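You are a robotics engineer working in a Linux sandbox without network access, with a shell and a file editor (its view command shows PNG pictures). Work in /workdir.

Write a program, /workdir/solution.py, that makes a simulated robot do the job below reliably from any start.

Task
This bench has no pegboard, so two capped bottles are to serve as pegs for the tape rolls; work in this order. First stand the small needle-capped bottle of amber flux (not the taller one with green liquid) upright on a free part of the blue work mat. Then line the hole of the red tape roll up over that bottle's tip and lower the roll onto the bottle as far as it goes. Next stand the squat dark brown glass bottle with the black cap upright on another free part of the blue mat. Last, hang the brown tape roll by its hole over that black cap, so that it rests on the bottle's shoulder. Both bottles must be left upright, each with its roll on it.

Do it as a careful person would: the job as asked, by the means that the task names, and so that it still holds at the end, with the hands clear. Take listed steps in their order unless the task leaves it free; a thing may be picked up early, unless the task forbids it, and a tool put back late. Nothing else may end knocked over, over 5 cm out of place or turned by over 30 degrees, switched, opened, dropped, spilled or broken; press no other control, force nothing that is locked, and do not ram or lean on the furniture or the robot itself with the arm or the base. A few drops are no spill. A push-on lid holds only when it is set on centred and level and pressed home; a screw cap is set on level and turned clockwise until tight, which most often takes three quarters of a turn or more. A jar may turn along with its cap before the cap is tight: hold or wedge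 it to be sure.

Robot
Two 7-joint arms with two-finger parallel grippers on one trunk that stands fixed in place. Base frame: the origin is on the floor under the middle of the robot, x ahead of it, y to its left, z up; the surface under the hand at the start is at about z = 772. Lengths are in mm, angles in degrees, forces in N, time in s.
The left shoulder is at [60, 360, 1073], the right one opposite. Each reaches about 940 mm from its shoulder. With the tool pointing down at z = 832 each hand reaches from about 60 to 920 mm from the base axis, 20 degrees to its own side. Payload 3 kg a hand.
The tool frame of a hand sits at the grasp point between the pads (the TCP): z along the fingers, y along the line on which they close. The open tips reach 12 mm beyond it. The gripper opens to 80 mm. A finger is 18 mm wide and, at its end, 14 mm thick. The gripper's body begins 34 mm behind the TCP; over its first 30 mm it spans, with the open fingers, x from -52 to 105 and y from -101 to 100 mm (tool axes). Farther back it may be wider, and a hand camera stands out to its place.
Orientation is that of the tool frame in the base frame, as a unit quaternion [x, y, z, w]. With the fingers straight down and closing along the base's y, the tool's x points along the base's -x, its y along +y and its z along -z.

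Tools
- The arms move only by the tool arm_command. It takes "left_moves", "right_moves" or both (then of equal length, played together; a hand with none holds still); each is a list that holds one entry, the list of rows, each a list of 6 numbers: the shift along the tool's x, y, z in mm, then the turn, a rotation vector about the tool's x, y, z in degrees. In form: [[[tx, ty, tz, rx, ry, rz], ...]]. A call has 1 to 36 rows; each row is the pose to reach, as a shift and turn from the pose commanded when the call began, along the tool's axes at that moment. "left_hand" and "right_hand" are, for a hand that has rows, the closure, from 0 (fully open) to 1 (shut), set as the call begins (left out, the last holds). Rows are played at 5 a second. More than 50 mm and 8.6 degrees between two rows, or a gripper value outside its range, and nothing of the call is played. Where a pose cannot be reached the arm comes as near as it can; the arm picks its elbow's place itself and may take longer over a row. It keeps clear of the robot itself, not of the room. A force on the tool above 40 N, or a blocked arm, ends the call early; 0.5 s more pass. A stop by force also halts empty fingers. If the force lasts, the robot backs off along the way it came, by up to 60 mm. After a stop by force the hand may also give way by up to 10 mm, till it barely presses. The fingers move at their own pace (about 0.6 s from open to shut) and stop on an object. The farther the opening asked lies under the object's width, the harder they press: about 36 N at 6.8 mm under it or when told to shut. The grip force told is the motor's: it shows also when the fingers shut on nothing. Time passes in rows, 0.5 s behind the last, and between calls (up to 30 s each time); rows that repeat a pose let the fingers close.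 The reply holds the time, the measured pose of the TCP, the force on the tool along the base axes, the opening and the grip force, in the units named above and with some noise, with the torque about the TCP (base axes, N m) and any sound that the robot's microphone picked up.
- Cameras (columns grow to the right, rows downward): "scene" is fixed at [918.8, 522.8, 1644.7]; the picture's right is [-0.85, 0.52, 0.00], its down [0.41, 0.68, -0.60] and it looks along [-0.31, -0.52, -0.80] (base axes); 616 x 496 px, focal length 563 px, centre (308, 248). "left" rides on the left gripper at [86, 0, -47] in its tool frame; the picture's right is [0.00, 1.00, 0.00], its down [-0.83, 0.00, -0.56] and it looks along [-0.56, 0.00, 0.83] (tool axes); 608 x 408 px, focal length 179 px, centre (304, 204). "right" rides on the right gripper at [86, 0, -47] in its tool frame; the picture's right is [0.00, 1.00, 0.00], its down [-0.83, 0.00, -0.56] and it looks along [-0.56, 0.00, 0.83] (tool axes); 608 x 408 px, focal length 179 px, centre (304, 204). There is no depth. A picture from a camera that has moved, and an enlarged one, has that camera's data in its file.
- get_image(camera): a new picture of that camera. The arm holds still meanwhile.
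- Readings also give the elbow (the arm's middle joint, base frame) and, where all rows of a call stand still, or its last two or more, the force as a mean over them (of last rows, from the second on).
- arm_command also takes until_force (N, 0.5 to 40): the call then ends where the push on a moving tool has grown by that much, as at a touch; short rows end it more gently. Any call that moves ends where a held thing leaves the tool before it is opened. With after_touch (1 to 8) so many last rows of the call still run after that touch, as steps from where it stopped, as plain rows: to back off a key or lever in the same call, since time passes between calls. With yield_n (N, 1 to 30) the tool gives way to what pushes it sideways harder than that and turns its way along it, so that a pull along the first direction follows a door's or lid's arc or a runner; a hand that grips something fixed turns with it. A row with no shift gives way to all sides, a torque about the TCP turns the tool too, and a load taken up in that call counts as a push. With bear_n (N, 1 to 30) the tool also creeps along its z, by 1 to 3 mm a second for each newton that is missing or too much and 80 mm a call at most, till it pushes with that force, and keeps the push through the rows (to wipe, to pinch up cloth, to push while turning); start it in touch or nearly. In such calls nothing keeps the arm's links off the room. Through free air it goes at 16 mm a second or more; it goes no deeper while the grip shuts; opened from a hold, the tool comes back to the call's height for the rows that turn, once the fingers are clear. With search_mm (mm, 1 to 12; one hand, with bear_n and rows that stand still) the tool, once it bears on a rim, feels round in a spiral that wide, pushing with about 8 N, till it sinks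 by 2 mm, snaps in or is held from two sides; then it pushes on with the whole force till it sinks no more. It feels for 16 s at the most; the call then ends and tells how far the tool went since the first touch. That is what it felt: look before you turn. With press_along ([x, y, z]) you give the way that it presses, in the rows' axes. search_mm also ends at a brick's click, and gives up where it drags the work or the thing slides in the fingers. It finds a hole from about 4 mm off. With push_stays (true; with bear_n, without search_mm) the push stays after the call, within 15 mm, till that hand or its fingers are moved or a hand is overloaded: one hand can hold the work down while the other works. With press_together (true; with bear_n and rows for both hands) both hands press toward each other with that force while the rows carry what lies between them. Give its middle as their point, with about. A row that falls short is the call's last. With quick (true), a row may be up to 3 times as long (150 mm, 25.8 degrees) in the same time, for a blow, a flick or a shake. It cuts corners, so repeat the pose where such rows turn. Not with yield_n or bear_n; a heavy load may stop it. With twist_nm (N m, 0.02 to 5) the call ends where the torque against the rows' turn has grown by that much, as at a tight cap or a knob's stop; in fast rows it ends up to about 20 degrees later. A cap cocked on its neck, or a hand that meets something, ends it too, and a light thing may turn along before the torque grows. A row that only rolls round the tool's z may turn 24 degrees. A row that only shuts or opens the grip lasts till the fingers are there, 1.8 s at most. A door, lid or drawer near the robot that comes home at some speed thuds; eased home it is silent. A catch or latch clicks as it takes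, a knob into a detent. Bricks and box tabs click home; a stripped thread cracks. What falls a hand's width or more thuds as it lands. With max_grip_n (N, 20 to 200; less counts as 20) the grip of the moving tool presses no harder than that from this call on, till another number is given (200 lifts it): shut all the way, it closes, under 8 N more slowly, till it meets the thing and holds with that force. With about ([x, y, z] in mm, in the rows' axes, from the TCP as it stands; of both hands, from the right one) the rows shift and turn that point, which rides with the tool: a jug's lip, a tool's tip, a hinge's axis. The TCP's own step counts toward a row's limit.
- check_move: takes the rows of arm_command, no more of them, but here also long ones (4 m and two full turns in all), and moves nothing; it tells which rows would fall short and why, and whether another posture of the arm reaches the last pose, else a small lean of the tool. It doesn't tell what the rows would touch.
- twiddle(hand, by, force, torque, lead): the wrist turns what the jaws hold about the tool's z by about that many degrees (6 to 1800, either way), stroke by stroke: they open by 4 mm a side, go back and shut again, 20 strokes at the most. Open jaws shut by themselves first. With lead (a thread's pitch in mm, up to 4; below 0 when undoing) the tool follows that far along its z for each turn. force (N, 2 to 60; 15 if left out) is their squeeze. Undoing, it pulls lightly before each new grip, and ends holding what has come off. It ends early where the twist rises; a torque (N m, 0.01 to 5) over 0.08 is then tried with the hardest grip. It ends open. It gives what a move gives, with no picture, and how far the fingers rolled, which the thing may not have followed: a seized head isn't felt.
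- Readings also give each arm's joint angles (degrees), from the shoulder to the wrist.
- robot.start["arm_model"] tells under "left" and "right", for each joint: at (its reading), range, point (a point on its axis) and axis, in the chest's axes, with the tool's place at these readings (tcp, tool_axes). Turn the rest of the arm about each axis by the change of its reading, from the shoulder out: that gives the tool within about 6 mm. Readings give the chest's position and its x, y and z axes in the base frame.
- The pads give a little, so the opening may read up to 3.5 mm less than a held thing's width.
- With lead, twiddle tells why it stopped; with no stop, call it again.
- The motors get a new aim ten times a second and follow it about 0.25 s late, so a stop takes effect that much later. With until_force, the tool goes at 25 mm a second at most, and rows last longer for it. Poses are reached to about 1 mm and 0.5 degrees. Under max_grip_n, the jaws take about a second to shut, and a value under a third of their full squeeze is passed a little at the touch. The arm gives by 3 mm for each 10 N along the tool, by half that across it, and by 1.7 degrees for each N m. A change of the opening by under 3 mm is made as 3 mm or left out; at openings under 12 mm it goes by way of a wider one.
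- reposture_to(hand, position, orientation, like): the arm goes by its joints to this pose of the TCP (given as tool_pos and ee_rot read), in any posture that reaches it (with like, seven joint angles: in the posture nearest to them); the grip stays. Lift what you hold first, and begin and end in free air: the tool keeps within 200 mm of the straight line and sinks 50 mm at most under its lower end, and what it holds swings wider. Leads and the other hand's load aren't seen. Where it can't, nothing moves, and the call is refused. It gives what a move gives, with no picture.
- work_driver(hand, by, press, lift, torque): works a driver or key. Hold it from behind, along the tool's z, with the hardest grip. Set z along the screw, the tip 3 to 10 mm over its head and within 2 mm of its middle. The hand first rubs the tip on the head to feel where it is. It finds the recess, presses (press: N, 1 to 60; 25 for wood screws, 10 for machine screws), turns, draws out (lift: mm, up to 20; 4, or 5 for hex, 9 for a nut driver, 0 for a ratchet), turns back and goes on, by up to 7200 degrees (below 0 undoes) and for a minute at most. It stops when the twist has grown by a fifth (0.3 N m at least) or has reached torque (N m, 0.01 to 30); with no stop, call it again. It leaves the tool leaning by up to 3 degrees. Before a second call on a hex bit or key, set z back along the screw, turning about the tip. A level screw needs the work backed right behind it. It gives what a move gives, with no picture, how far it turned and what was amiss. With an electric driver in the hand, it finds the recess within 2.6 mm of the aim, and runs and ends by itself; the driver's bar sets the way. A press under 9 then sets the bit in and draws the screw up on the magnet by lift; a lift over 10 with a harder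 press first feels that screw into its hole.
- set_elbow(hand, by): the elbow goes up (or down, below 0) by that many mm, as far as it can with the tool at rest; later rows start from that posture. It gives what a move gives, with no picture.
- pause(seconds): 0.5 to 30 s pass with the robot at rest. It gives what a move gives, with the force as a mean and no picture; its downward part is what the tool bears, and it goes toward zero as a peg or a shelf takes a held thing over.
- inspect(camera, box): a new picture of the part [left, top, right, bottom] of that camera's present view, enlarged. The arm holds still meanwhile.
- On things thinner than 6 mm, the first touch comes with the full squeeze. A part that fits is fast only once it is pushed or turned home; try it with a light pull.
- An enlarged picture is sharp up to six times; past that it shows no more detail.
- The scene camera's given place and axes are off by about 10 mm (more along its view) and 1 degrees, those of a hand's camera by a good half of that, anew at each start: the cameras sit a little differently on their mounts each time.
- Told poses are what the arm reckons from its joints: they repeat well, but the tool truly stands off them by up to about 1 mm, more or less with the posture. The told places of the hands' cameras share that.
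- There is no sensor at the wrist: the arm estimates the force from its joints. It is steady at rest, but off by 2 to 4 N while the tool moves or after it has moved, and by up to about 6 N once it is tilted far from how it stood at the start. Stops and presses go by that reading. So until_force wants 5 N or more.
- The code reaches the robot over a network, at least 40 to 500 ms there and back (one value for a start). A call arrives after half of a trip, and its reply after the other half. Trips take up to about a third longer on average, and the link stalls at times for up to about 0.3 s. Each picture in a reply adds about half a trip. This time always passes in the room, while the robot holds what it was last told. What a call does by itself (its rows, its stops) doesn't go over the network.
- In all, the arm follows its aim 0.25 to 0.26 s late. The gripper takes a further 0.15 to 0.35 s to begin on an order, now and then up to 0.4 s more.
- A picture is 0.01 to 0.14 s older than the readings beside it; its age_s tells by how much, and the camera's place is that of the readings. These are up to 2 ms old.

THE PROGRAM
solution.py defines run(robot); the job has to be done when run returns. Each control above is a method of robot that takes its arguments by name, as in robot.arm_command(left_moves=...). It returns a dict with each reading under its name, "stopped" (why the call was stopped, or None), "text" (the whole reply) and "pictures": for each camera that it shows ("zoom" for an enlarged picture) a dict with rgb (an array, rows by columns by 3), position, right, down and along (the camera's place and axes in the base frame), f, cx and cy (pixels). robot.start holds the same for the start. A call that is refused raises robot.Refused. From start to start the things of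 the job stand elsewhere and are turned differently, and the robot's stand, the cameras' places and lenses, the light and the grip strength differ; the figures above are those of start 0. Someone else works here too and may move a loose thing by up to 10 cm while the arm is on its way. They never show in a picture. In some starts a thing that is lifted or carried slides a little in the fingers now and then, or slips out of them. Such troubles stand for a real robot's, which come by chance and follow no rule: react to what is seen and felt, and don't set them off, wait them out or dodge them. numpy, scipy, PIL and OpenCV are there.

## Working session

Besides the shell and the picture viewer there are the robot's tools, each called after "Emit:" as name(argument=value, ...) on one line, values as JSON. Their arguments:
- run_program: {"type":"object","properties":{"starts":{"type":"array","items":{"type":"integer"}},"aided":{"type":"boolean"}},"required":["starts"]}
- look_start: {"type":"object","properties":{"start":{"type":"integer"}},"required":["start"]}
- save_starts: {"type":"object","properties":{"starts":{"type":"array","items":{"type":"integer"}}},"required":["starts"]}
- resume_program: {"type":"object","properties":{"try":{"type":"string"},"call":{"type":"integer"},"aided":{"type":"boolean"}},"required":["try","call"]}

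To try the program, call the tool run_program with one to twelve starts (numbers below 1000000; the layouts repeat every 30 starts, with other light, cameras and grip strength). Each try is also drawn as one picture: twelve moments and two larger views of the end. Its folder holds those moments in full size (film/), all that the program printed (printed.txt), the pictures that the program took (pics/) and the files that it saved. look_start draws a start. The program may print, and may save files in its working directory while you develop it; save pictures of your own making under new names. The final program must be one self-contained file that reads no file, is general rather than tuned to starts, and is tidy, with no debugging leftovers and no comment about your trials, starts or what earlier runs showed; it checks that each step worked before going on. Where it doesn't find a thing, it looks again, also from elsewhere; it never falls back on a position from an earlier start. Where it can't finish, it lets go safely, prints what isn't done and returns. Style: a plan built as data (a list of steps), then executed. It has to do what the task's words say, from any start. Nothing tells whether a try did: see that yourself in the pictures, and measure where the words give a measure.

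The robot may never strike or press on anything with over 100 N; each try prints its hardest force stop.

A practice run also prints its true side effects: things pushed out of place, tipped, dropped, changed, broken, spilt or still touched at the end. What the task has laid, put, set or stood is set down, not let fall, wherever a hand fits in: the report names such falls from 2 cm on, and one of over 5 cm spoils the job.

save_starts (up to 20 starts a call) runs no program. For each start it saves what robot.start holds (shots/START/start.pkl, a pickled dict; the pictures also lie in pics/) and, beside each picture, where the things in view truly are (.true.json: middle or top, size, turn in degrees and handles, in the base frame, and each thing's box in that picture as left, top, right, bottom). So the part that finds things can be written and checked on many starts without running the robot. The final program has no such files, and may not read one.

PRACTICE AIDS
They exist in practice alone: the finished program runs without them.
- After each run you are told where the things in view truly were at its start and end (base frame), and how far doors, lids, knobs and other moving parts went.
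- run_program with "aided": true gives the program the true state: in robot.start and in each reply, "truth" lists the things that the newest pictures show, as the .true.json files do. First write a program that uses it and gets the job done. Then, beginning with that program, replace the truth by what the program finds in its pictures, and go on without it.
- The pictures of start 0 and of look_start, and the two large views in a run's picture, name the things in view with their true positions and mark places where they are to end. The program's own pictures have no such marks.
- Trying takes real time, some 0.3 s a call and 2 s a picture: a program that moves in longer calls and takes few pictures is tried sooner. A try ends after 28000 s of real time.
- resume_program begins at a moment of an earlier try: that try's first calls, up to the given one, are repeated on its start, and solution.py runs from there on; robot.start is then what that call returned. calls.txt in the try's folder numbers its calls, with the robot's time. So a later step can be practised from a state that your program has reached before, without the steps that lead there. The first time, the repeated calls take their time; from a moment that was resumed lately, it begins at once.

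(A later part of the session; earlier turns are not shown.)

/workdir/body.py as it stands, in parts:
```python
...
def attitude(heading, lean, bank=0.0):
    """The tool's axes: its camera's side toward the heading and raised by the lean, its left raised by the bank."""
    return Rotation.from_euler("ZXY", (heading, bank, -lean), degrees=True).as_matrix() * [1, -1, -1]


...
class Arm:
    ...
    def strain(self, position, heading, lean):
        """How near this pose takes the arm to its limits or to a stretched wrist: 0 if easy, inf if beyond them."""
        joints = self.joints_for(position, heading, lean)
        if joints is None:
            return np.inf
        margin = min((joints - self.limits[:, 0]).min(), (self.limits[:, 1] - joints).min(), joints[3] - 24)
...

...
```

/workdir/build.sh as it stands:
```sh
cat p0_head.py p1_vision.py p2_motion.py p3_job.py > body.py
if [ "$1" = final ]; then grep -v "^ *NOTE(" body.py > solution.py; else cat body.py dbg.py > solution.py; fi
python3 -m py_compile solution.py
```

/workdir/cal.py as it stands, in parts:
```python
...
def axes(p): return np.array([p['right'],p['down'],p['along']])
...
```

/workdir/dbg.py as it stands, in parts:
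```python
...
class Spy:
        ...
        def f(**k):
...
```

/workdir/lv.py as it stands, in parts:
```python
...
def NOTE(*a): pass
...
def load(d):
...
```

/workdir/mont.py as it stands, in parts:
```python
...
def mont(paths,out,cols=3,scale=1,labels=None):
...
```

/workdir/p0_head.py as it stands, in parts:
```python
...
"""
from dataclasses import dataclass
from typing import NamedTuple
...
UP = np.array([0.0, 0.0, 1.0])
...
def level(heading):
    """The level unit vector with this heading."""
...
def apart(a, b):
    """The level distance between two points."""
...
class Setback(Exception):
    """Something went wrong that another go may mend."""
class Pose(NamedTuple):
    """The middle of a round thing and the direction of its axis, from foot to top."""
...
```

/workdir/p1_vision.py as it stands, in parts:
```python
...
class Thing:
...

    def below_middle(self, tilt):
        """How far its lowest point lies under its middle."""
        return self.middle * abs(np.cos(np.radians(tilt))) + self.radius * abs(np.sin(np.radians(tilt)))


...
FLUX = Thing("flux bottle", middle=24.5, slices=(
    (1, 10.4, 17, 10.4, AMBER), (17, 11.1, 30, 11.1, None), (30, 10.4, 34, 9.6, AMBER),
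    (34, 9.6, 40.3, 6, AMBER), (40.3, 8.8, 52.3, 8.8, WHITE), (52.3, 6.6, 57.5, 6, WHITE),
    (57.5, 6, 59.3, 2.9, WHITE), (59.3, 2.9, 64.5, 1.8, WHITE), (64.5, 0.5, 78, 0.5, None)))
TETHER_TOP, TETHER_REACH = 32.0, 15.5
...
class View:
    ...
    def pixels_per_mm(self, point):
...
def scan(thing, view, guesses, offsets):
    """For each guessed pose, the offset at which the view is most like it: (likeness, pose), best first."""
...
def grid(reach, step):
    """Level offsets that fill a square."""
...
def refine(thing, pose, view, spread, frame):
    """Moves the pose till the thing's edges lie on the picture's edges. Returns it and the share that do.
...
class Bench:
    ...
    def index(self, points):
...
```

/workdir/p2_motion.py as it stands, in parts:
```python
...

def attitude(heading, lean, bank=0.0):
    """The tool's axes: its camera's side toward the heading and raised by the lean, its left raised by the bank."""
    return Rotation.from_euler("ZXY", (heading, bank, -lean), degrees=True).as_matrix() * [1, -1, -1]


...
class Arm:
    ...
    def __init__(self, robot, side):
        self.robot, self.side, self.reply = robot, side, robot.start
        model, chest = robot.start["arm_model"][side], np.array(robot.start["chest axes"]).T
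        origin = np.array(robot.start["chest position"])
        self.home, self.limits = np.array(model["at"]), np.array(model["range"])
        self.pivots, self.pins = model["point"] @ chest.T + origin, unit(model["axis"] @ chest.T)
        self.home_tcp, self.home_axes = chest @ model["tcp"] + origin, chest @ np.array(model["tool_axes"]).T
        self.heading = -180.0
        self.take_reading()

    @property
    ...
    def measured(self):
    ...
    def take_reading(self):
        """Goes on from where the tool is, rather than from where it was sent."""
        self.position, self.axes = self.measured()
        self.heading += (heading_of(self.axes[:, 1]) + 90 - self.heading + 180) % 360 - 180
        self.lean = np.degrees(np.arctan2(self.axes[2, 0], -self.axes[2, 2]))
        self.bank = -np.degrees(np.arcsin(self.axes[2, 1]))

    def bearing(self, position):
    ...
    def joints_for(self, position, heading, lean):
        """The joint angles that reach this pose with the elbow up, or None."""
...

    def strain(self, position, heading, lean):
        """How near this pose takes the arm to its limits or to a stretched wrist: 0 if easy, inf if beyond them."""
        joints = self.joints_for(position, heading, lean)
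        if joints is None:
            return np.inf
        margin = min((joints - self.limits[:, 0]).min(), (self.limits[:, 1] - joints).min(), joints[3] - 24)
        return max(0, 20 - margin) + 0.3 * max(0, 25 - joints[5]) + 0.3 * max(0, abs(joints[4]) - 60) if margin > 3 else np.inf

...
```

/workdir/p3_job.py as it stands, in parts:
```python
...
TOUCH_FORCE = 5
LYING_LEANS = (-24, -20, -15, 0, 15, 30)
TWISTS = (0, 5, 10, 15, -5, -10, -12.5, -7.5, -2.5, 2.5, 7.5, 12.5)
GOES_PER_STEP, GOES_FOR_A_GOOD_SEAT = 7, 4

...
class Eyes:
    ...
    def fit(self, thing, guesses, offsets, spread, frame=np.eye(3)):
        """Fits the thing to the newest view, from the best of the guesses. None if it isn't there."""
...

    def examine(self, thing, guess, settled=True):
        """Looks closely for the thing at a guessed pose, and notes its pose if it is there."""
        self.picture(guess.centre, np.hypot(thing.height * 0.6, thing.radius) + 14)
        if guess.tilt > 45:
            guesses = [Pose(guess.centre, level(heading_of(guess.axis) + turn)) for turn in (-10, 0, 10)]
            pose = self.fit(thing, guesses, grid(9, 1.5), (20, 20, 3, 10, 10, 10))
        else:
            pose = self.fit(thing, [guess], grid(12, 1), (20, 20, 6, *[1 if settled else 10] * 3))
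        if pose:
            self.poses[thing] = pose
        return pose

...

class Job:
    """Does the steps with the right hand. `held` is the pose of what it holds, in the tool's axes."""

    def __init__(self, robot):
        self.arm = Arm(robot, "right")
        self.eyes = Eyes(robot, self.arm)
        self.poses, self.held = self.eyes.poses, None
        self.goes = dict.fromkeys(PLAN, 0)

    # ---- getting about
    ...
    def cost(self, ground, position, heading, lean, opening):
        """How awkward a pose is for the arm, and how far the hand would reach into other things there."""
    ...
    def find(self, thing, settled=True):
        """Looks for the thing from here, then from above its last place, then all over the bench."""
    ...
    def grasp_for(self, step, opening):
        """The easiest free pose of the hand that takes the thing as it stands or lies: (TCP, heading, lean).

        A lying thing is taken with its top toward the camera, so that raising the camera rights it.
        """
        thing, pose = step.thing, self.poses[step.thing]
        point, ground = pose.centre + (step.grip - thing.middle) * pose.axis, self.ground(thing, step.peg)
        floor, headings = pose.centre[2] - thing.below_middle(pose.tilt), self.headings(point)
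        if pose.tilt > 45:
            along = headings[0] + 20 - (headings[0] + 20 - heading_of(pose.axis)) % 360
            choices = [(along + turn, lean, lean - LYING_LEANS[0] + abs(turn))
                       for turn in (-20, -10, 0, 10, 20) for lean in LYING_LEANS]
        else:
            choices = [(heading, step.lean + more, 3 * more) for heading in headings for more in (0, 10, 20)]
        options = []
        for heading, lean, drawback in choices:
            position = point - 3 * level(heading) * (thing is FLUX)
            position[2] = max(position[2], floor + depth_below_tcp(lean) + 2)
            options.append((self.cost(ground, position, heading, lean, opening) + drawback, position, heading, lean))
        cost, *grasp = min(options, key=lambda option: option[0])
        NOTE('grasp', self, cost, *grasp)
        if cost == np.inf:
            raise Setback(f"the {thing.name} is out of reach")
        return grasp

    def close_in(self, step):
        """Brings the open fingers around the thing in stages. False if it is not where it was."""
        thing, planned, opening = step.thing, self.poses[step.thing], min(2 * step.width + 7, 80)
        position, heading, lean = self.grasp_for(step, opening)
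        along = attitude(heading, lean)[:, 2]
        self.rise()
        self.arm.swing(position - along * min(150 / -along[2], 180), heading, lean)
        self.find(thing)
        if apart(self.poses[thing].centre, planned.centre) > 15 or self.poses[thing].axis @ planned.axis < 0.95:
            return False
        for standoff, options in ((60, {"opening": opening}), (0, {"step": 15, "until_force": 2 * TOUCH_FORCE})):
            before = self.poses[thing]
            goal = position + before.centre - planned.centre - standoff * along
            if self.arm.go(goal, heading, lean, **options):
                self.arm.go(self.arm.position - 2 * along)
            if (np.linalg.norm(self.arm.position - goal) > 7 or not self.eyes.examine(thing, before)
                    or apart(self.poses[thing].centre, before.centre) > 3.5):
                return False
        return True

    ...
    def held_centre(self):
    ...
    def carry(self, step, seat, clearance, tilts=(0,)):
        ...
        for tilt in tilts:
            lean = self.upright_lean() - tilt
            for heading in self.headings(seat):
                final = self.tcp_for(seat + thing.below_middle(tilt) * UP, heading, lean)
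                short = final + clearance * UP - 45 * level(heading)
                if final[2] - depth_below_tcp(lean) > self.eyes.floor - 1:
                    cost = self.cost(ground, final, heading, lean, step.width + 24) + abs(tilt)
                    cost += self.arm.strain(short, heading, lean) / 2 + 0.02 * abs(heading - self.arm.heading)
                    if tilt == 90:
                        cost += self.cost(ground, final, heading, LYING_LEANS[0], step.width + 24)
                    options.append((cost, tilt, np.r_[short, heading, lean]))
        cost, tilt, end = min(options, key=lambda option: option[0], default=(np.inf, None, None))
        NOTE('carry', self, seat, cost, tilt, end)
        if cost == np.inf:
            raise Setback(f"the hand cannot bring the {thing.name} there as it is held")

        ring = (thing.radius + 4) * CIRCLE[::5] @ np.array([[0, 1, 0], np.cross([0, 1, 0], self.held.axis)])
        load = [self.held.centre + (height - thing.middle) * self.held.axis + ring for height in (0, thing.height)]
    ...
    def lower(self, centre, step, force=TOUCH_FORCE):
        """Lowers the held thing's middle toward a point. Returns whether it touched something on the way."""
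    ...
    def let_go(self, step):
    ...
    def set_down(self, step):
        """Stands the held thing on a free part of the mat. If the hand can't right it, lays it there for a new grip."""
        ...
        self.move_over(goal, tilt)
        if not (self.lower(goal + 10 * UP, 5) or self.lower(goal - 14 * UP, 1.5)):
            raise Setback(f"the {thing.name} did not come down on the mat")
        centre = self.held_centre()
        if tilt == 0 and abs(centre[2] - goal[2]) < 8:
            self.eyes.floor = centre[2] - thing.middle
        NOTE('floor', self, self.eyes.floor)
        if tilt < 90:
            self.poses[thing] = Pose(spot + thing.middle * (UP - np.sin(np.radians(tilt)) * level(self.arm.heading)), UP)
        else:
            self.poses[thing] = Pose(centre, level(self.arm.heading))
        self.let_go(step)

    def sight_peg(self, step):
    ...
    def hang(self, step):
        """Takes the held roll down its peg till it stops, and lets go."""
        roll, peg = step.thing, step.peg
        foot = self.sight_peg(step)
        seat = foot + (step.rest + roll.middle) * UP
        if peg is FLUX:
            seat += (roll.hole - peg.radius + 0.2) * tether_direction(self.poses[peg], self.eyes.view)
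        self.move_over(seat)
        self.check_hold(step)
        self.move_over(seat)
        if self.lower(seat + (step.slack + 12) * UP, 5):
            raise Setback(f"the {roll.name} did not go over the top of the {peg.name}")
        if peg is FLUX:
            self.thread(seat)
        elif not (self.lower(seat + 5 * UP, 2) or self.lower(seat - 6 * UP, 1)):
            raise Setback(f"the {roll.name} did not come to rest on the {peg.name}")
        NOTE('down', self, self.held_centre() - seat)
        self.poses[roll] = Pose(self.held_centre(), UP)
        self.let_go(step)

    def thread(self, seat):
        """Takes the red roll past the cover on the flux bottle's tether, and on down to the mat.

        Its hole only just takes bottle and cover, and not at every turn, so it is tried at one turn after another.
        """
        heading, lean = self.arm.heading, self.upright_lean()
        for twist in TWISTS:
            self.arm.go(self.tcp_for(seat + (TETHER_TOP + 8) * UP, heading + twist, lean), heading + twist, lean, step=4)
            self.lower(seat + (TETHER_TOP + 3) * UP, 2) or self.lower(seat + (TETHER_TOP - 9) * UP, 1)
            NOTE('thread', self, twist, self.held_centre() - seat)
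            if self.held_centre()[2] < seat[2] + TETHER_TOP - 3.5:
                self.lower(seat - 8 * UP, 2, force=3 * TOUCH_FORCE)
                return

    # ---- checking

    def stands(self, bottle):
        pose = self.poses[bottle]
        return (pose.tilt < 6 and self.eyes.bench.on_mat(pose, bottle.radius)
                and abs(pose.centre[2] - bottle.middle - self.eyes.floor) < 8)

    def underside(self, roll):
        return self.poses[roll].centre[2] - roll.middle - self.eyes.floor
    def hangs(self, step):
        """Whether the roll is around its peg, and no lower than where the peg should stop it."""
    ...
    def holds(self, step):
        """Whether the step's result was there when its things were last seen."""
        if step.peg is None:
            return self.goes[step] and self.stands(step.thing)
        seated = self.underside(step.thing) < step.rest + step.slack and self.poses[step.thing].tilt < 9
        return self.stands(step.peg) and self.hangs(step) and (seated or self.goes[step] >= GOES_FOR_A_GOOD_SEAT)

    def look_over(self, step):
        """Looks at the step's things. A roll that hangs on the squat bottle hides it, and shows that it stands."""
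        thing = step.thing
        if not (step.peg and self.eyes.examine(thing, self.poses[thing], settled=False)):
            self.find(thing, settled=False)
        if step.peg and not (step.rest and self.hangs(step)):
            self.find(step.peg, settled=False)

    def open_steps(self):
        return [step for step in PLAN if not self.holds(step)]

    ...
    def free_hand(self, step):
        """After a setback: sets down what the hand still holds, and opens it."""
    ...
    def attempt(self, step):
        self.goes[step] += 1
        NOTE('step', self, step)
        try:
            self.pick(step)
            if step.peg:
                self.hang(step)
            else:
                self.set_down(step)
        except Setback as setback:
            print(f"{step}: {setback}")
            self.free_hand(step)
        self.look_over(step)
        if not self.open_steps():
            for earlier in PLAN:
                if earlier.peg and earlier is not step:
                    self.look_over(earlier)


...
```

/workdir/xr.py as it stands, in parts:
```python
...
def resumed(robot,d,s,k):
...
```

```bash
cd /workdir
sed -n 28,60p runs/016_start4/dbg.txt | cut -c1-200; head -c 900 runs/016_start4/printed.txt
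```

```text
64 [9] h-34 l45 bare 1.0
   arm_command t66.9 [619.0, 128.6, 870.6] gap 16.6 F [1.3, -3.0, -2.0] q [ 48  49   2  80 -56  60 -63]  
67 [10] h-34 l45 fit flux bottle [620.8 129.4 842.1] tilt 2.1 sup 0.63 like 0.56 err [ 0.8  1.4 -1.9] ttilt 2
   arm_command t68.2 [620.0, 126.1, 869.9] gap 16.6 F [1.3, -0.4, 0.0] q [ 47  48   3  80 -56  60 -64]  
   arm_command t70.7 [618.3, 127.4, 828.0] gap 16.6 F [1.5, -2.1, -0.3] q [ 48  53   2  79 -57  58 -61]  
   arm_command t73.6 [618.2, 127.9, 814.6] gap 16.6 F [-0.4, -0.7, -0.1] q [ 48  54   2  78 -57  57 -60] stopped in row 12 (right hand): the force on the tool changed by as much as was asked; the comm
74 [10] h-34 l44 floor 761.6014045649362
   arm_command t75.7 [618.2, 127.9, 814.6] gap 41.6 F [-0.2, -0.7, -0.5] q [ 48  54   2  78 -57  57 -60]  
   arm_command t77.7 [577.6, 154.7, 865.0] gap 41.6 F [0.6, -1.8, -1.0] q [ 51  48   4  81 -55  62 -60]  
78 [11] h-34 l44 fit flux bottle [620.4 129.7 785.8] tilt 0.1 sup 0.72 like 0.82 err [ 1.4  1.7 -1.2] ttilt 0
78 [11] h-34 l44 step hang the red roll on the flux bottle
78 [11] h-34 l44 grasp 0.75 [413.3 201.3 782. ] -17.17769983087623 35
   arm_command t79.4 [551.5, 171.8, 897.4] gap 41.6 F [-0.7, -0.9, -1.9] q [ 53  45   5  82 -54  66 -61]  
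   arm_command t80.8 [527.3, 188.0, 945.9] gap 41.6 F [1.5, -0.9, -2.2] q [ 54  41   6  82 -52  71 -62]  
   reposture_to t82.3 [314.0, 231.4, 929.3] gap 41.6 F [0.9, -1.3, -1.2] q [ 73  28   2 104 -43  58 -62]  
82 [12] h-17 l35 fit red roll [412.1 203.  769.8] tilt 0.5 sup 0.96 like 0.95 err [1.1 2.  0.8] ttilt 0
   arm_command t84.2 [380.0, 213.5, 827.1] gap 79.6 F [1.8, -1.0, -1.0] q [ 68  39  -1 102 -49  48 -59]  
84 [13] h-17 l35 fit red roll [399.8 190.7 769.9] tilt 0.5 sup 0.01 like 0.00 err [ 23.8 -73.3   0.9] ttilt 0
84 [13] h-17 l35 grasp 0.75 [412.  203.  777.8] -17.003894621069342 35
   arm_command t86.2 [355.1, 221.5, 864.2] gap 79.6 F [2.2, -3.5, -1.3] q [ 70  34   0 103 -47  52 -60]  
   arm_command t87.8 [326.3, 230.1, 944.9] gap 79.6 F [0.9, -2.8, -2.9] q [ 71  27   3 103 -43  60 -63]  
   reposture_to t88.7 [313.8, 233.1, 925.0] gap 79.6 F [0.6, -1.7, -0.6] q [ 71  28   4 103 -44  59 -61]  
89 [14] h-17 l35 fit red roll [398.9 191.2 769.6] tilt 0.5 sup 0.01 like 0.00 err [ 31.9 -87.8   0.6] ttilt 0
89 [16] h-17 l35 fit red roll [368.1 281.2 770. ] tilt 0.6 sup 0.95 like 0.97 err [1.1 2.2 1. ] ttilt 0
89 [16] h-17 l35 grasp 0.3 [368.1 281.1 778. ] 4.342019702630537 35
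   arm_command t92.3 [313.7, 233.1, 925.2] gap 79.6 F [0.5, -1.6, -0.6] q [ 71  28   4 103 -44  59 -61]  
   arm_command t94.4 [312.9, 233.3, 925.3] gap 71.6 F [0.6, -1.1, -1.4] q [ 71  28   4 103 -44  59 -61]  
   arm_command t97.2 [274.3, 244.5, 982.5] gap 71.6 F [2.0, -2.5, -1.8] q [ 51  28  33 100 -52  73 -57]  
97 [17] h-17 l35 fit red roll [367.5 281.2 769.8] tilt 0.7 sup 0.93 like 0.96 err [0.5 2.2 0.8] ttilt 0
97 [18] h-17 l35 fit flux bottle [616.9 131.7 789.9] tilt 1.0 sup 0.54 like 0.32 err [-2.1  3.7  2.9] ttilt 0
97 [20] h-17 l35 fit flux bottle [616.3 132.1 790.6] tilt 0.9 sup 0.55 like 0.32 err [-2.7  4.1  3.6] ttilt 0
97 [21] h-17 l35 fit flux bottle [637.  124.4 773. ] tilt 91.6 sup 0.20 like 0.46 err [ 18.   -3.6 -14. ] ttilt 0
97 [21] h-17 l35 fit flux bottle [636.3 124.9 774.4] tilt 89.8 sup 0.22 like 0.47 err [ 17.3  -3.1 -12.6] ttilt 0
hang the red roll on the flux bottle: a move was refused: it found no way there; nothing moved
hang the red roll on the flux bottle: a move was refused: it found no way there; nothing moved
hang the red roll on the flux bottle: a move was refused: it found no way there; nothing moved
hang the red roll on the flux bottle: a move was refused: it found no way there; nothing moved
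hang the red roll on the flux bottle: a move was refused: it found no way there; nothing moved
hang the red roll on the flux bottle: a move was refused: it found no way there; nothing moved
hang the red roll on the flux bottle: a move was refused: it found no way there; nothing moved
not done: hang the red roll on the flux bottle
not done: stand the brown bottle on the mat
not done: hang the brown roll on the brown bottle
pics 35 real 294 [('flux bo', [619.0, 128.0, 787.0], 0), ('red rol', [367.0, 279.0, 769.0], 0)
```

```bash
cd /workdir && grep -n "88.7 s" runs/016_start4/calls.txt; cat > x3.py <<'E'
def run(robot):
    job,L=resumed(robot,'016_start4',4,14); A=job.arm
    Lw=np.linalg.norm(A.home_tcp-A.pivots[5]); f=open('probe.txt','w'); print('wrist',Lw)
    for y in (-200,0,150,300):
      for h in (-60,-30,0,30):
        for z in (790,930):
          for x in (180,240,300,360):
            p=np.array([x,y,z],float); R=attitude(h,35)
            row=np.r_[(p-A.position)@A.axes,Rotation.from_matrix(A.axes.T@R).as_rotvec(degrees=True)].tolist()
            try: t=robot.check_move(right_moves=[[row]])['text']
            except robot.Refused as e: t='REF '+str(e)
            print(x,y,z,h,(p-Lw*R[:,2]).round(),round(A.strain(p,h,35),1),repr(t[:400]),file=f,flush=True)
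E
cat body.py xr.py x3.py > solution.py
```

```text
39:39 88.7 s reposture_to
```

Emit:
resume_program(try="016_start4", call=39)

```text
start 4: the program ran to its end; ended at 104 s after 129 calls; force stops 0; side effects: none; picture: runs/019_start4/film.png
truly, at the start (base frame, mm): flux bottle middle [882.0, -40.0, 786.0], turned -115.0 degrees; silicone work mat middle [700.0, 150.0, 763.0], turned -90.0 degrees; double sided tape roll middle [411.0, 201.0, 769.0], turned 132.0 degrees; primer bottle middle [410.0, -150.0, 775.0], turned -90.0 degrees; heat tape roll middle [446.0, 47.0, 772.0], turned 17.0 degrees; left mouse button middle [682.0, -239.0, 797.0], slid to -0.0 (shut 0.0, open 1.0); right mouse button middle [680.0, -213.0, 797.0], slid to -0.0 (shut 0.0, open 1.0); computer mouse middle [655.0, -227.0, 792.0], turned 4.0 degrees; mouse pad middle [748.0, -254.0, 774.0], turned -89.0 degrees; hot air hose middle [653.0, 409.0, 787.0]; glue remover middle [754.0, -124.0, 788.0], turned 9.0 degrees; phone back cover middle [803.0, -227.0, 781.0], turned -94.0 degrees; magnet pin middle [722.0, 147.0, 776.0], turned -86.0 degrees; precision screwdriver middle [740.0, -59.0, 772.0], turned -4.0 degrees; bottle cap middle [410.0, -150.0, 790.0], turned -90.0 degrees; remover rod middle [842.0, -110.0, 789.0], turned to 0.0 degrees (shut 0.0, open 360.0)
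truly, at the end (base frame, mm): flux bottle middle [619.0, 128.0, 787.0], turned -164.0 degrees; silicone work mat middle [700.0, 150.0, 763.0], turned -90.0 degrees; double sided tape roll middle [367.0, 279.0, 769.0], turned 130.0 degrees; primer bottle middle [410.0, -150.0, 775.0], turned -90.0 degrees; heat tape roll middle [446.0, 47.0, 772.0], turned 17.0 degrees; needle cap middle [616.0, 128.0, 814.0], turned -164.0 degrees; hot air hose middle [653.0, 409.0, 787.0]; black cable offcut middle [551.0, 527.0, 762.0]; bottle cap middle [410.0, -150.0, 790.0], turned -90.0 degrees; spare phone plug middle [498.0, 645.0, 763.0], turned 0.0 degrees; spare charging lead middle [577.0, 563.0, 764.0]; teal cable offcut middle [587.0, 585.0, 763.0]; magnet pin middle [722.0, 147.0, 776.0], turned -86.0 degrees
truly, parts that move: left mouse button slides from 0 (shut) to 1 (open) mm: -0 at the start, -0 to -0 on the way, -0 at the end; right mouse button slides from 0 (shut) to 1 (open) mm: -0 at the start, -0 to -0 on the way, -0 at the end; remover rod turns from 0 (shut) to 360 (open) degrees: 0 at the start, 0 to 0 on the way, 0 at the end; tweezer leg turns from 0 (shut) to 5 (open) degrees: -0 at the start, -0 to -0 on the way, -0 at the end; pgdn key slides from 0 (shut) to 2 (open) mm: -0 at the start, -0 to -0 on the way, -0 at the end; pgup key slides from 0 (shut) to 2 (open) mm: -0 at the start, -0 to -0 on the way, -0 at the end; right key slides from 0 (shut) to 2 (open) mm: -0 at the start, -0 to -0 on the way, -0 at the end; rshift key slides from 0 (shut) to 2 (open) mm: -0 at the start, -0 to -0 on the way, -0 at the end
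wrist 224.9524623378014
```

```bash
cd /workdir && f=runs/019_start4/probe.txt; sed -n '1p;101p' $f | cut -c1-520; python3 - <<'E'
import re
for l in open('/workdir/runs/019_start4/probe.txt'):
    a=l.split("'")[0] if "'" in l else l
    t=l[len(a):]
    if 'short' in t and 'No row' not in t and 'no row' not in t:
        print(a, re.sub(r'\s+',' ',t)[40:130])
E
```

```text
180 -200 790 -60 [115. -88. 974.] inf 'every row is in reach'
180 300 930 -60 [ 115.  412. 1114.] 0.0 'right hand would fall short: row 1 (row 1: the arm would meet the other arm; short by 140.0 mm and 40.0 degrees; no clear posture reaches the last pose from here)'
180 -200 790 -30 [  68. -135.  974.] inf   1: joint 4 at its end (1 is at the shoulder); short by 21.0 mm and 1.0 degrees; no clear 
180 -200 930 -30 [  68. -135. 1114.] inf "right hand would fall short: row 1 (row 1: the arm would meet the robot s; no clear posture reaches the last pose from here; it does with the tool turned by [-13.
240 -200 930 -30 [ 128. -135. 1114.] inf   1: joint 4 at its end (1 is at the shoulder); short by 34.0 mm and 1.0 degrees; no clear 
300 -200 930 -30 [ 188. -135. 1114.] inf "right hand would fall short: row 1 (row 1: the arm would meet the robot ; another posture of the arm reaches the last pose)" 
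180 -200 790 0 [  51. -200.  974.] inf   1: joint 4 at its end (1 is at the shoulder); short by 54.0 mm and 2.0 degrees; no clear 
240 -200 790 0 [ 111. -200.  974.] inf   1: joint 4 at its end (1 is at the shoulder); short by 4.0 mm and 0.0 degrees; another po
180 -200 930 0 [  51. -200. 1114.] inf   1: joint 4 at its end (1 is at the shoulder); short by 101.0 mm and 3.0 degrees; no clear
240 -200 930 0 [ 111. -200. 1114.] inf   1: joint 4 at its end (1 is at the shoulder); short by 85.0 mm and 3.0 degrees; another p
300 -200 930 0 [ 171. -200. 1114.] inf   1: joint 4 at its end (1 is at the shoulder); short by 60.0 mm and 2.0 degrees; another p
180 -200 790 30 [  68. -265.  974.] inf   1: joint 4 at its end (1 is at the shoulder); short by 64.0 mm and 7.0 degrees; no clear 
240 -200 790 30 [ 128. -265.  974.] inf   1: joint 4 at its end (1 is at the shoulder); short by 15.0 mm and 1.0 degrees; no clear 
180 -200 930 30 [  68. -265. 1114.] inf   1: joint 4 at its end (1 is at the shoulder); short by 133.0 mm and 13.0 degrees; no clea
240 -200 930 30 [ 128. -265. 1114.] inf   1: joint 4 at its end (1 is at the shoulder); short by 110.0 mm and 11.0 degrees; no clea
180 0 790 -60 [115. 112. 974.] 0.0   1: the arm would meet the other arm; short by 285.0 mm and 41.0 degrees; another posture 
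240 0 790 -60 [175. 112. 974.] 0.0   1: the arm would meet the other arm; short by 250.0 mm and 39.0 degrees; another posture 
180 0 930 -60 [ 115.  112. 1114.] 0.0   1: the arm would meet the other arm; short by 239.0 mm and 38.0 degrees; another posture 
180 0 790 -30 [ 68.  65. 974.] 0.0   1: the arm would meet the other arm; short by 286.0 mm and 12.0 degrees; another posture 
240 0 790 -30 [128.  65. 974.] 0.0   1: the arm would meet the other arm; short by 252.0 mm and 12.0 degrees; another posture 
180 0 930 -30 [  68.   65. 1114.] 0.0   1: the arm would meet the other arm; short by 242.0 mm and 12.0 degrees; another posture 
180 0 790 0 [ 51.   0. 974.] 6.4   1: the arm would meet the other arm; short by 286.0 mm and 17.0 degrees; another posture 
240 0 790 0 [111.   0. 974.] 8.7   1: the arm would meet the other arm; short by 253.0 mm and 15.0 degrees; another posture 
180 0 930 0 [  51.    0. 1114.] 5.0   1: the arm would meet the other arm; short by 244.0 mm and 15.0 degrees; another posture 
180 0 790 30 [ 68. -65. 974.] 17.6   1: the arm would meet the other arm; short by 286.0 mm and 44.0 degrees; another posture 
180 150 790 -60 [115. 262. 974.] 0.0   1: the arm would meet the other arm; short by 199.0 mm and 41.0 degrees; no clear posture
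240 150 790 -60 [175. 262. 974.] 0.0   1: the arm would meet the other arm; short by 162.0 mm and 39.0 degrees; another posture 
180 150 930 -60 [ 115.  262. 1114.] 0.0   1: the arm would meet the other arm; short by 146.0 mm and 39.0 degrees; no clear posture
240 150 930 -60 [ 175.  262. 1114.] 0.0   1: the arm would meet the other arm; short by 84.0 mm and 33.0 degrees; another posture o
180 150 790 -30 [ 68. 215. 974.] 0.0   1: the arm would meet the other arm; short by 199.0 mm and 12.0 degrees; no clear posture
240 150 790 -30 [128. 215. 974.] 0.0   1: the arm would meet the other arm; short by 164.0 mm and 12.0 degrees; another posture 
300 150 790 -30 [188. 215. 974.] 0.0   1: the arm would meet the other arm; short by 136.0 mm and 11.0 degrees; another posture 
180 150 930 -30 [  68.  215. 1114.] 0.0   1: the arm would meet the other arm; short by 147.0 mm and 12.0 degrees; no clear posture
240 150 930 -30 [ 128.  215. 1114.] 0.0   1: the arm would meet the other arm; short by 96.0 mm and 12.0 degrees; no clear posture 
180 150 790 0 [ 51. 150. 974.] 1.2   1: the arm would meet the other arm; short by 200.0 mm and 17.0 degrees; another posture 
240 150 790 0 [111. 150. 974.] 2.5   1: the arm would meet the other arm; short by 166.0 mm and 16.0 degrees; another posture 
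300 150 790 0 [171. 150. 974.] 3.4   1: the arm would meet the other arm; short by 135.0 mm and 15.0 degrees; another posture 
180 150 930 0 [  51.  150. 1114.] 0.0   1: the arm would meet the other arm; short by 148.0 mm and 16.0 degrees; another posture 
240 150 930 0 [ 111.  150. 1114.] 0.0   1: the arm would meet the other arm; short by 97.0 mm and 15.0 degrees; another posture o
180 150 790 30 [ 68.  85. 974.] 10.7   1: the arm would meet the other arm; short by 200.0 mm and 45.0 degrees; another posture 
240 150 790 30 [128.  85. 974.] 13.1   1: the arm would meet the other arm; short by 166.0 mm and 44.0 degrees; another posture 
180 150 930 30 [  68.   85. 1114.] 2.6   1: the arm would meet the other arm; short by 148.0 mm and 44.0 degrees; another posture 
180 300 790 -60 [115. 412. 974.] 0.0   1: the arm would meet the other arm; short by 193.0 mm and 41.0 degrees; no clear posture
240 300 790 -60 [175. 412. 974.] 0.0   1: the arm would meet the other arm; short by 154.0 mm and 39.0 degrees; no clear posture
300 300 790 -60 [235. 412. 974.] 0.0   1: the arm would meet the other arm; short by 111.0 mm and 32.0 degrees; another posture 
360 300 790 -60 [295. 412. 974.] inf   1: the arm is stretched; short by 4.0 mm and 1.0 degrees; no clear posture reaches the la
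180 300 930 -60 [ 115.  412. 1114.] 0.0   1: the arm would meet the other arm; short by 140.0 mm and 40.0 degrees; no clear posture
240 300 930 -60 [ 175.  412. 1114.] 0.0   1: the arm would meet the other arm; short by 80.0 mm and 35.0 degrees; no clear posture 
300 300 930 -60 [ 235.  412. 1114.] 0.0   1: the arm would meet the other arm; short by 50.0 mm and 32.0 degrees; no clear posture 
180 300 790 -30 [ 68. 365. 974.] 0.0   1: the arm would meet the other arm; short by 194.0 mm and 12.0 degrees; no clear posture
240 300 790 -30 [128. 365. 974.] 0.0   1: the arm would meet the other arm; short by 159.0 mm and 13.0 degrees; no clear posture
300 300 790 -30 [188. 365. 974.] 0.0   1: the arm would meet the other arm; short by 132.0 mm and 12.0 degrees; another posture 
180 300 930 -30 [  68.  365. 1114.] 0.0   1: the arm would meet the other arm; short by 140.0 mm and 12.0 degrees; no clear posture
240 300 930 -30 [ 128.  365. 1114.] 0.0   1: the arm would meet the other arm; short by 89.0 mm and 11.0 degrees; no clear posture 
300 300 930 -30 [ 188.  365. 1114.] 0.0   1: the arm would meet the other arm; short by 57.0 mm and 10.0 degrees; no clear posture 
180 300 790 0 [ 51. 300. 974.] 0.0   1: the arm would meet the other arm; short by 194.0 mm and 17.0 degrees; no clear posture
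240 300 790 0 [111. 300. 974.] 0.0   1: the arm would meet the other arm; short by 160.0 mm and 16.0 degrees; no clear posture
300 300 790 0 [171. 300. 974.] 0.0   1: the arm would meet the other arm; short by 139.0 mm and 16.0 degrees; another posture 
180 300 930 0 [  51.  300. 1114.] 0.0   1: the arm would meet the other arm; short by 142.0 mm and 16.0 degrees; no clear posture
240 300 930 0 [ 111.  300. 1114.] 0.0   1: the arm would meet the other arm; short by 92.0 mm and 16.0 degrees; no clear posture 
300 300 930 0 [ 171.  300. 1114.] 0.0   1: the arm would meet the other arm; short by 47.0 mm and 12.0 degrees; no clear posture 
180 300 790 30 [ 68. 235. 974.] 3.3   1: the arm would meet the other arm; short by 195.0 mm and 45.0 degrees; no clear posture
240 300 790 30 [128. 235. 974.] 3.8   1: the arm would meet the other arm; short by 161.0 mm and 45.0 degrees; no clear posture
300 300 790 30 [188. 235. 974.] 4.4   1: the arm would meet the other arm; short by 140.0 mm and 43.0 degrees; another posture 
180 300 930 30 [  68.  235. 1114.] 0.0   1: the arm would meet the other arm; short by 143.0 mm and 45.0 degrees; no clear posture
240 300 930 30 [ 128.  235. 1114.] 0.0   1: the arm would meet the other arm; short by 92.0 mm and 43.0 degrees; no clear posture 
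```

```bash
cd /workdir && ls runs/019_start4/film | tail -3; python3 - <<'E'
from mont import mont
import cv2,glob
fs=sorted(glob.glob('runs/019_start4/film/*'))
print(len(fs))
ims=[cv2.imread(f)[...,::-1] for f in (fs[-1],'start0/pics/000_scene.png')]
print([i.shape for i in ims])
mont(ims,'v/a.png',2,1.0,['end','start0'])
E
```

```text
09_91s.png
10_101s.png
11_104s.png
12
[(400, 640, 3), (496, 616, 3)]
```

View /workdir/v/a.png

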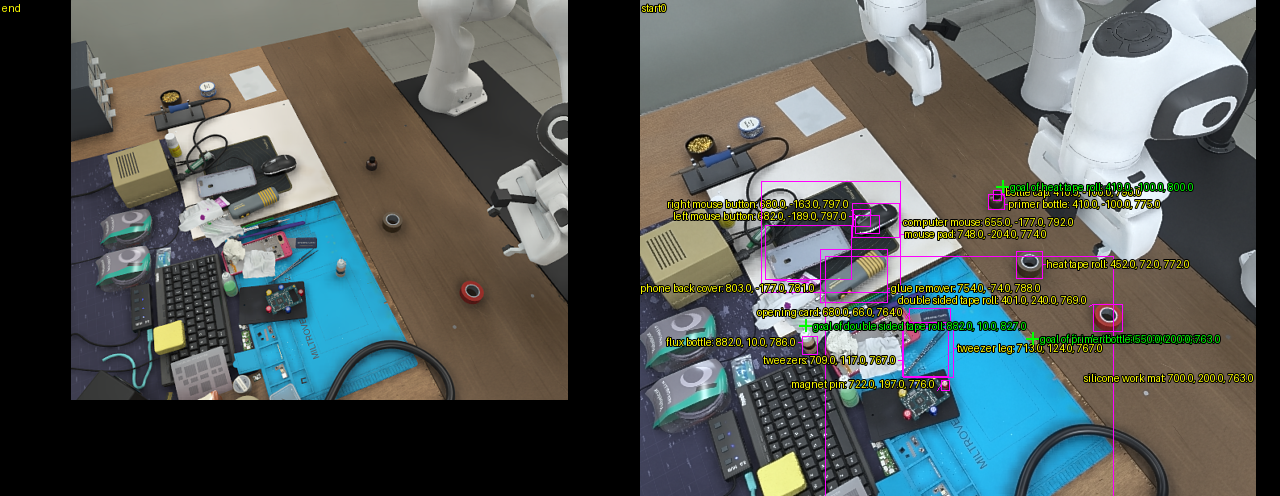

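```bash
cd /workdir && cp p2_motion.py p2_v3.py && cp p3_job.py p3_v3.py && python3 - <<'E'
import re
def sub(s,a,b,n=1):
    assert s.count(a)>=1,a
    if n==1: assert s.count(a)==1,(a,s.count(a))
    return s.replace(a,b)
s=open('p2_motion.py').read()
s=sub(s,'''def attitude(heading, lean, bank=0.0):
    """The tool's axes: its camera's side toward the heading and raised by the lean, its left raised by the bank."""
    return Rotation.from_euler("ZXY", (heading, bank, -lean), degrees=True).as_matrix() * [1, -1, -1]
''','''def attitude(heading, lean):
    """The tool's axes with the fingers down, its camera's side toward the heading and raised by the lean."""
    return Rotation.from_euler("ZY", (heading, -lean), degrees=True).as_matrix() * [1, -1, -1]
''')
s=sub(s,'''        self.heading = -180.0
        self.take_reading()
''','''        self.heading, self.barred = -180.0, []
        self.take_reading()
''')
s=sub(s,'''        self.bank = -np.degrees(np.arcsin(self.axes[2, 1]))
''','')
a=s.index('    def strain(');
s=s[:a]+'''    def room_beside_other_arm(self, position, heading, lean):
        """How far the arm, seen from above as a line from shoulder to wrist, stays from the other shoulder."""
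        wrist = position - np.linalg.norm(self.home_tcp - self.pivots[5]) * attitude(heading, lean)[:, 2]
        return apart(np.linspace(self.pivots[0], wrist, 30), self.pivots[0] * [1, -1, 1]).min()

    def strain(self, position, heading, lean):
        """How near this pose takes the arm to its limits or to the other arm: 0 if easy, inf if beyond them."""
        room = self.room_beside_other_arm(position, heading, lean)
        if room < 175 or any(np.linalg.norm(position - p) < 40 and abs(heading - h) < 25 for p, h in self.barred):
            return np.inf
        joints = self.joints_for(position, heading, lean)
        if joints is None:
            return np.inf
        margin = min((joints - self.limits[:, 0]).min(), (self.limits[:, 1] - joints).min(), joints[3] - 24)
        excess = np.maximum([20 - margin, 25 - joints[5], abs(joints[4]) - 60, 240 - room], 0)
        return excess @ [1, 0.3, 0.3, 0.3] if margin > 3 else np.inf

    def order(self, control, **arguments):
        try:
            self.reply = control(**arguments)
        except self.robot.Refused as refusal:
            raise Setback(f"a move was refused: {refusal}") from refusal

    def play(self, rows, **options):
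        self.order(self.robot.arm_command, **{self.side + "_moves": [np.array(rows).tolist()]}, **options)

    def go(self, position, heading=None, lean=None, step=40, rest=1, opening=None, **options):
        """Moves in a straight line, `step` mm a row. Returns whether a touch that was asked for ended it."""
        start = np.r_[self.position, self.heading, self.lean]
        end = np.r_[position, self.heading if heading is None else heading, self.lean if lean is None else lean]
        way, turn = (end - start)[:3], np.abs(end - start)[3:].sum()
        count = int(np.ceil(max(np.linalg.norm(way) / step, turn / min(step, 7.5), 1)))
        path = list(np.linspace(start, end, count + 1)[1:]) + [end] * rest
        if opening is not None:
            options[self.side + "_hand"] = 1 - opening / 80
        for first in range(0, len(path), 20):
            part = path[first:first + 20]
            turns = Rotation.from_matrix([self.axes.T @ attitude(*pose[3:]) for pose in part]).as_rotvec(degrees=True)
            self.play(np.c_[(np.array(part)[:, :3] - self.position) @ self.axes, turns], **options)
            stopped, reached, pose = self.reply["stopped"], self.measured()[0], part[-1]
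            touched = bool(stopped) and "until_force" in options and "changed by as much" in stopped
            if touched:
                pose = start + (end - start) * np.clip((reached - start[:3]) @ way / max(way @ way, 0.01), 0, 1)
            elif stopped or np.abs(reached - pose[:3]).max() > 4:
                self.take_reading()
                if not stopped:
                    self.barred.append((end[:3], end[3]))
                raise Setback(stopped or "the arm fell short of a pose")
            self.position, (self.heading, self.lean), self.axes = pose[:3], pose[3:], attitude(*pose[3:])
            if touched:
                return True
        return False

    def swing(self, position, heading, lean):
        """Goes by the joints to a pose in free air, into the posture with the elbow up."""
        joints = self.joints_for(position, heading, lean)
        self.barred.append((position, heading))
        if joints is None:
            raise Setback("a pose is out of reach")
        self.order(self.robot.reposture_to, hand=self.side, position=position.tolist(), like=joints.tolist(),
                   orientation=Rotation.from_matrix(attitude(heading, lean)).as_quat().tolist())
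        self.heading = heading
        self.take_reading()
        if self.reply["stopped"]:
            raise Setback(self.reply["stopped"])
        self.barred.pop()

    def wiggle(self, pivot, sway, push):
        """Turns to and fro about the upright through a point (in the tool's axes) while bearing down lightly."""
        up, turns = UP @ self.axes, sway * np.interp(np.arange(1, 17), (0, 4, 12, 16), (0, 1, -1, 0))
        self.play(np.outer(turns, np.r_[0, 0, 0, up]), about=pivot.tolist(), bear_n=push, press_along=(-up).tolist())
        self.take_reading()
        if self.reply["stopped"]:
            raise Setback(self.reply["stopped"])


'''
open('p2_motion.py','w').write(s)

s=open('p1_vision.py').read()
s=sub(s,'''    def below_middle(self, tilt):''','''    def above(self, height):
        """The part of it that shows over something this high."""
        return replace(self, slices=tuple(s for s in self.slices if s[0] >= height))

    def below_middle(self, tilt):''')
open('p1_vision.py','w').write(s)
s=open('p0_head.py').read()
s=sub(s,'import dataclass','import dataclass, replace')
open('p0_head.py','w').write(s)

s=open('p3_job.py').read()
s=sub(s,'TWISTS = (0, 5, 10, 15, -5, -10, -12.5, -7.5, -2.5, 2.5, 7.5, 12.5)\n','WIGGLE_SWAY, WIGGLE_PUSHES = 16, (3, 3, 4, 4, 5, 6)\n')
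s=sub(s,'''    def examine(self, thing, guess, settled=True):
        """Looks closely for the thing at a guessed pose, and notes its pose if it is there."""
''','''    def examine(self, thing, guess, settled=True, hidden=0):
        """Looks closely for the thing at a guessed pose, and notes its pose if it is there.

        settled: it is expected to tilt as guessed. hidden: up to what height something covers it.
        """
''')
s=sub(s,'''            pose = self.fit(thing, [guess], grid(12, 1), (20, 20, 6, *[1 if settled else 10] * 3))
''','''            turns = [1 if settled and guess.tilt < 3 else 10] * 3
            pose = self.fit(thing.above(hidden), [guess], grid(12, 1), (20, 20, 6, *turns))
''')
s=sub(s,'''            options.append((self.cost(ground, position, heading, lean, opening) + drawback, position, heading, lean))
''','''            cost = self.cost(ground, position, heading, lean, opening) + drawback
            if cost < min(options, key=lambda option: option[0], default=[np.inf])[0] or not options:
                cost += self.arm.strain(hover_for(position, heading, lean), heading, lean)
                options.append((cost, position, heading, lean))
''')
s=sub(s,'''        self.arm.swing(position - along * min(150 / -along[2], 180), heading, lean)
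''','''        self.arm.swing(hover_for(position, heading, lean), heading, lean)
''')
s=sub(s,'''class Job:
''','''def hover_for(position, heading, lean):
    """Where the hand begins its way along its fingers to this pose."""
    along = attitude(heading, lean)[:, 2]
    return position - along * min(150 / -along[2], 180)


class Job:
''')
s=sub(s,'''                    if tilt == 90:
                        cost +=''','''                    if step.peg is FLUX:
                        cost += sum(self.cost(ground, final, heading + sway, lean, step.width)
                                    for sway in (-WIGGLE_SWAY, WIGGLE_SWAY)) / 2
                    if tilt == 90:
                        cost +=''')
a=s.index('    def thread('); b=s.index('    # ---- checking')
s=s[:a]+'''    def thread(self, seat):
        """Takes the red roll down to the mat, wiggling it past the cover on the flux bottle's tether: a close fit."""
        if not self.lower(seat + (TETHER_TOP + 3) * UP, 2):
            self.lower(seat + (TETHER_TOP - 14) * UP, 1)
        for push in WIGGLE_PUSHES:
            NOTE('thread', self, push, self.held_centre() - seat)
            if self.held_centre()[2] < seat[2] + TETHER_TOP - 10:
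                self.lower(seat - 8 * UP, 2, force=2 * TOUCH_FORCE)
            if self.held_centre()[2] < seat[2] + 5:
                return
            self.arm.wiggle(self.held.centre, WIGGLE_SWAY, push)

'''+s[b:]
s=sub(s,'''        seated = self.underside(step.thing) < step.rest + step.slack and self.poses[step.thing].tilt < 9
''','''        level_enough = step.rest == 0 or self.poses[step.thing].tilt < 9
        seated = self.underside(step.thing) < step.rest + step.slack and level_enough
''')
a=s.index('    def look_over('); b=s.index('    def open_steps')
s=s[:a]+'''    def look_over(self, step):
        """Looks at the step's things. A roll that is held up at its peg's place shows that the peg stands there."""
        roll, peg = step.thing, step.peg
        self.find(step.thing, settled=False)
        if peg and not (self.hangs(step) and (self.underside(roll) > roll.middle
                                              or self.eyes.examine(peg, self.poses[peg], hidden=roll.height + 8))):
            self.find(peg, settled=False)

'''+s[b:]
s=sub(s,'''            self.poses[thing] = Pose(spot + thing.middle * (UP - np.sin(np.radians(tilt)) * level(self.arm.heading)), UP)
        else:
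            self.poses[thing] = Pose(centre, level(self.arm.heading))
        self.let_go(step)
''','''            rocked = thing.middle * np.sin(np.radians(tilt)) * level(self.arm.heading)
            self.poses[thing] = Pose(spot + thing.middle * UP - rocked, UP)
        else:
            self.poses[thing] = Pose(centre, level(self.arm.heading))
        self.let_go(step)
        self.find(thing, settled=False)
        if tilt < 90 and self.poses[thing].tilt > 6:
            bench.bare[apart(bench.cells, spot) < 8] = False
''')
s=sub(s,'''            if step.peg:
                self.hang(step)
            else:
                self.set_down(step)
        except Setback as setback:
            print(f"{step}: {setback}")
            self.free_hand(step)
        self.look_over(step)
''','''            if step.peg:
                self.hang(step)
            else:
                self.set_down(step)
        except Setback as setback:
            print(f"{step}: {setback}")
            self.free_hand(step)
            self.look_over(step)
''')
s=sub(s,'''        self.poses[roll] = Pose(self.held_centre(), UP)
        self.let_go(step)
''','''        self.poses[roll] = Pose(self.held_centre(), UP)
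        self.let_go(step)
        self.look_over(step)
''')
s=sub(s,'(roll.hole - peg.radius + 0.2)','(roll.hole - peg.radius + 0.4)')
open('p3_job.py','w').write(s)
E
sh build.sh; cat > tv6.py <<'E'
exec(open('lv.py').read().split("if __name__")[0])
for d in ('016_start2','016_start3','016_start6'):
    L=load(d)
    for k,l in enumerate(L):
        F=[f for f in l.get('fits',[]) if f[0]=='flux bottle']; T=l['truth']
        if F and 'red roll' in T and apart(np.array(T['red roll']['centre']),np.array(T['flux bottle']['centre']))<6 and T['red roll']['centre'][2]<780:
            c=np.array(T['flux bottle']['centre']); v=l['view']; out=[]
            for hid in (0,26):
                th=FLUX.above(hid); p=scan(th,v,[Pose(c,UP)],grid(12,1))[0][1]
                p,s=refine(th,p,v,(20,20,6,1,1,1),np.eye(3)); sc=scan(th,v,[p],np.zeros((1,3)))[0][0]
                out+=[hid,p.centre-c,round(s,2),round(sc,2)]
            print(d,k,round(v.pixels_per_mm(c),1),*out)
E
python3 tv6.py
```

```text
016_start2 19 3.4 0 [-0.2  0.3 -2.3] 0.84 0.48 26 [-0.2  0.2 -2.3] 0.82 0.54
016_start2 35 3.2 0 [-0.5 -0.7 -0.2] 0.6 0.35 26 [-0.5  0.3 -0.7] 0.68 0.36
016_start3 19 3.3 0 [0.1 1.8 7.7] 0.53 0.48 26 [0.  1.7 7.1] 0.57 0.49
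016_start3 38 3.3 0 [-1.8  2.   4.5] 0.76 0.46 26 [-1.5  1.5  3.7] 0.72 0.49
016_start3 54 3.2 0 [ 0. -1.  1.] 0.64 0.36 26 [-0.1  1.4 -0.3] 0.76 0.46
016_start3 56 3.2 0 [-0.  -0.7  0.9] 0.64 0.35 26 [-0.1  1.1 -0. ] 0.71 0.46
016_start6 19 3.2 0 [ 1.  -2.2  2.9] 0.79 0.5 26 [ 1.5 -2.8  5. ] 0.8 0.48
016_start6 35 3.2 0 [ 1.8 -2.7  2.8] 0.63 0.34 26 [ 1.9 -1.7  2.4] 0.71 0.43
```

```bash
cd /workdir && python3 lv.py 016_start3:18,19,54 016_start2:19,35 016_start6:35
```

```text
(no output)
```

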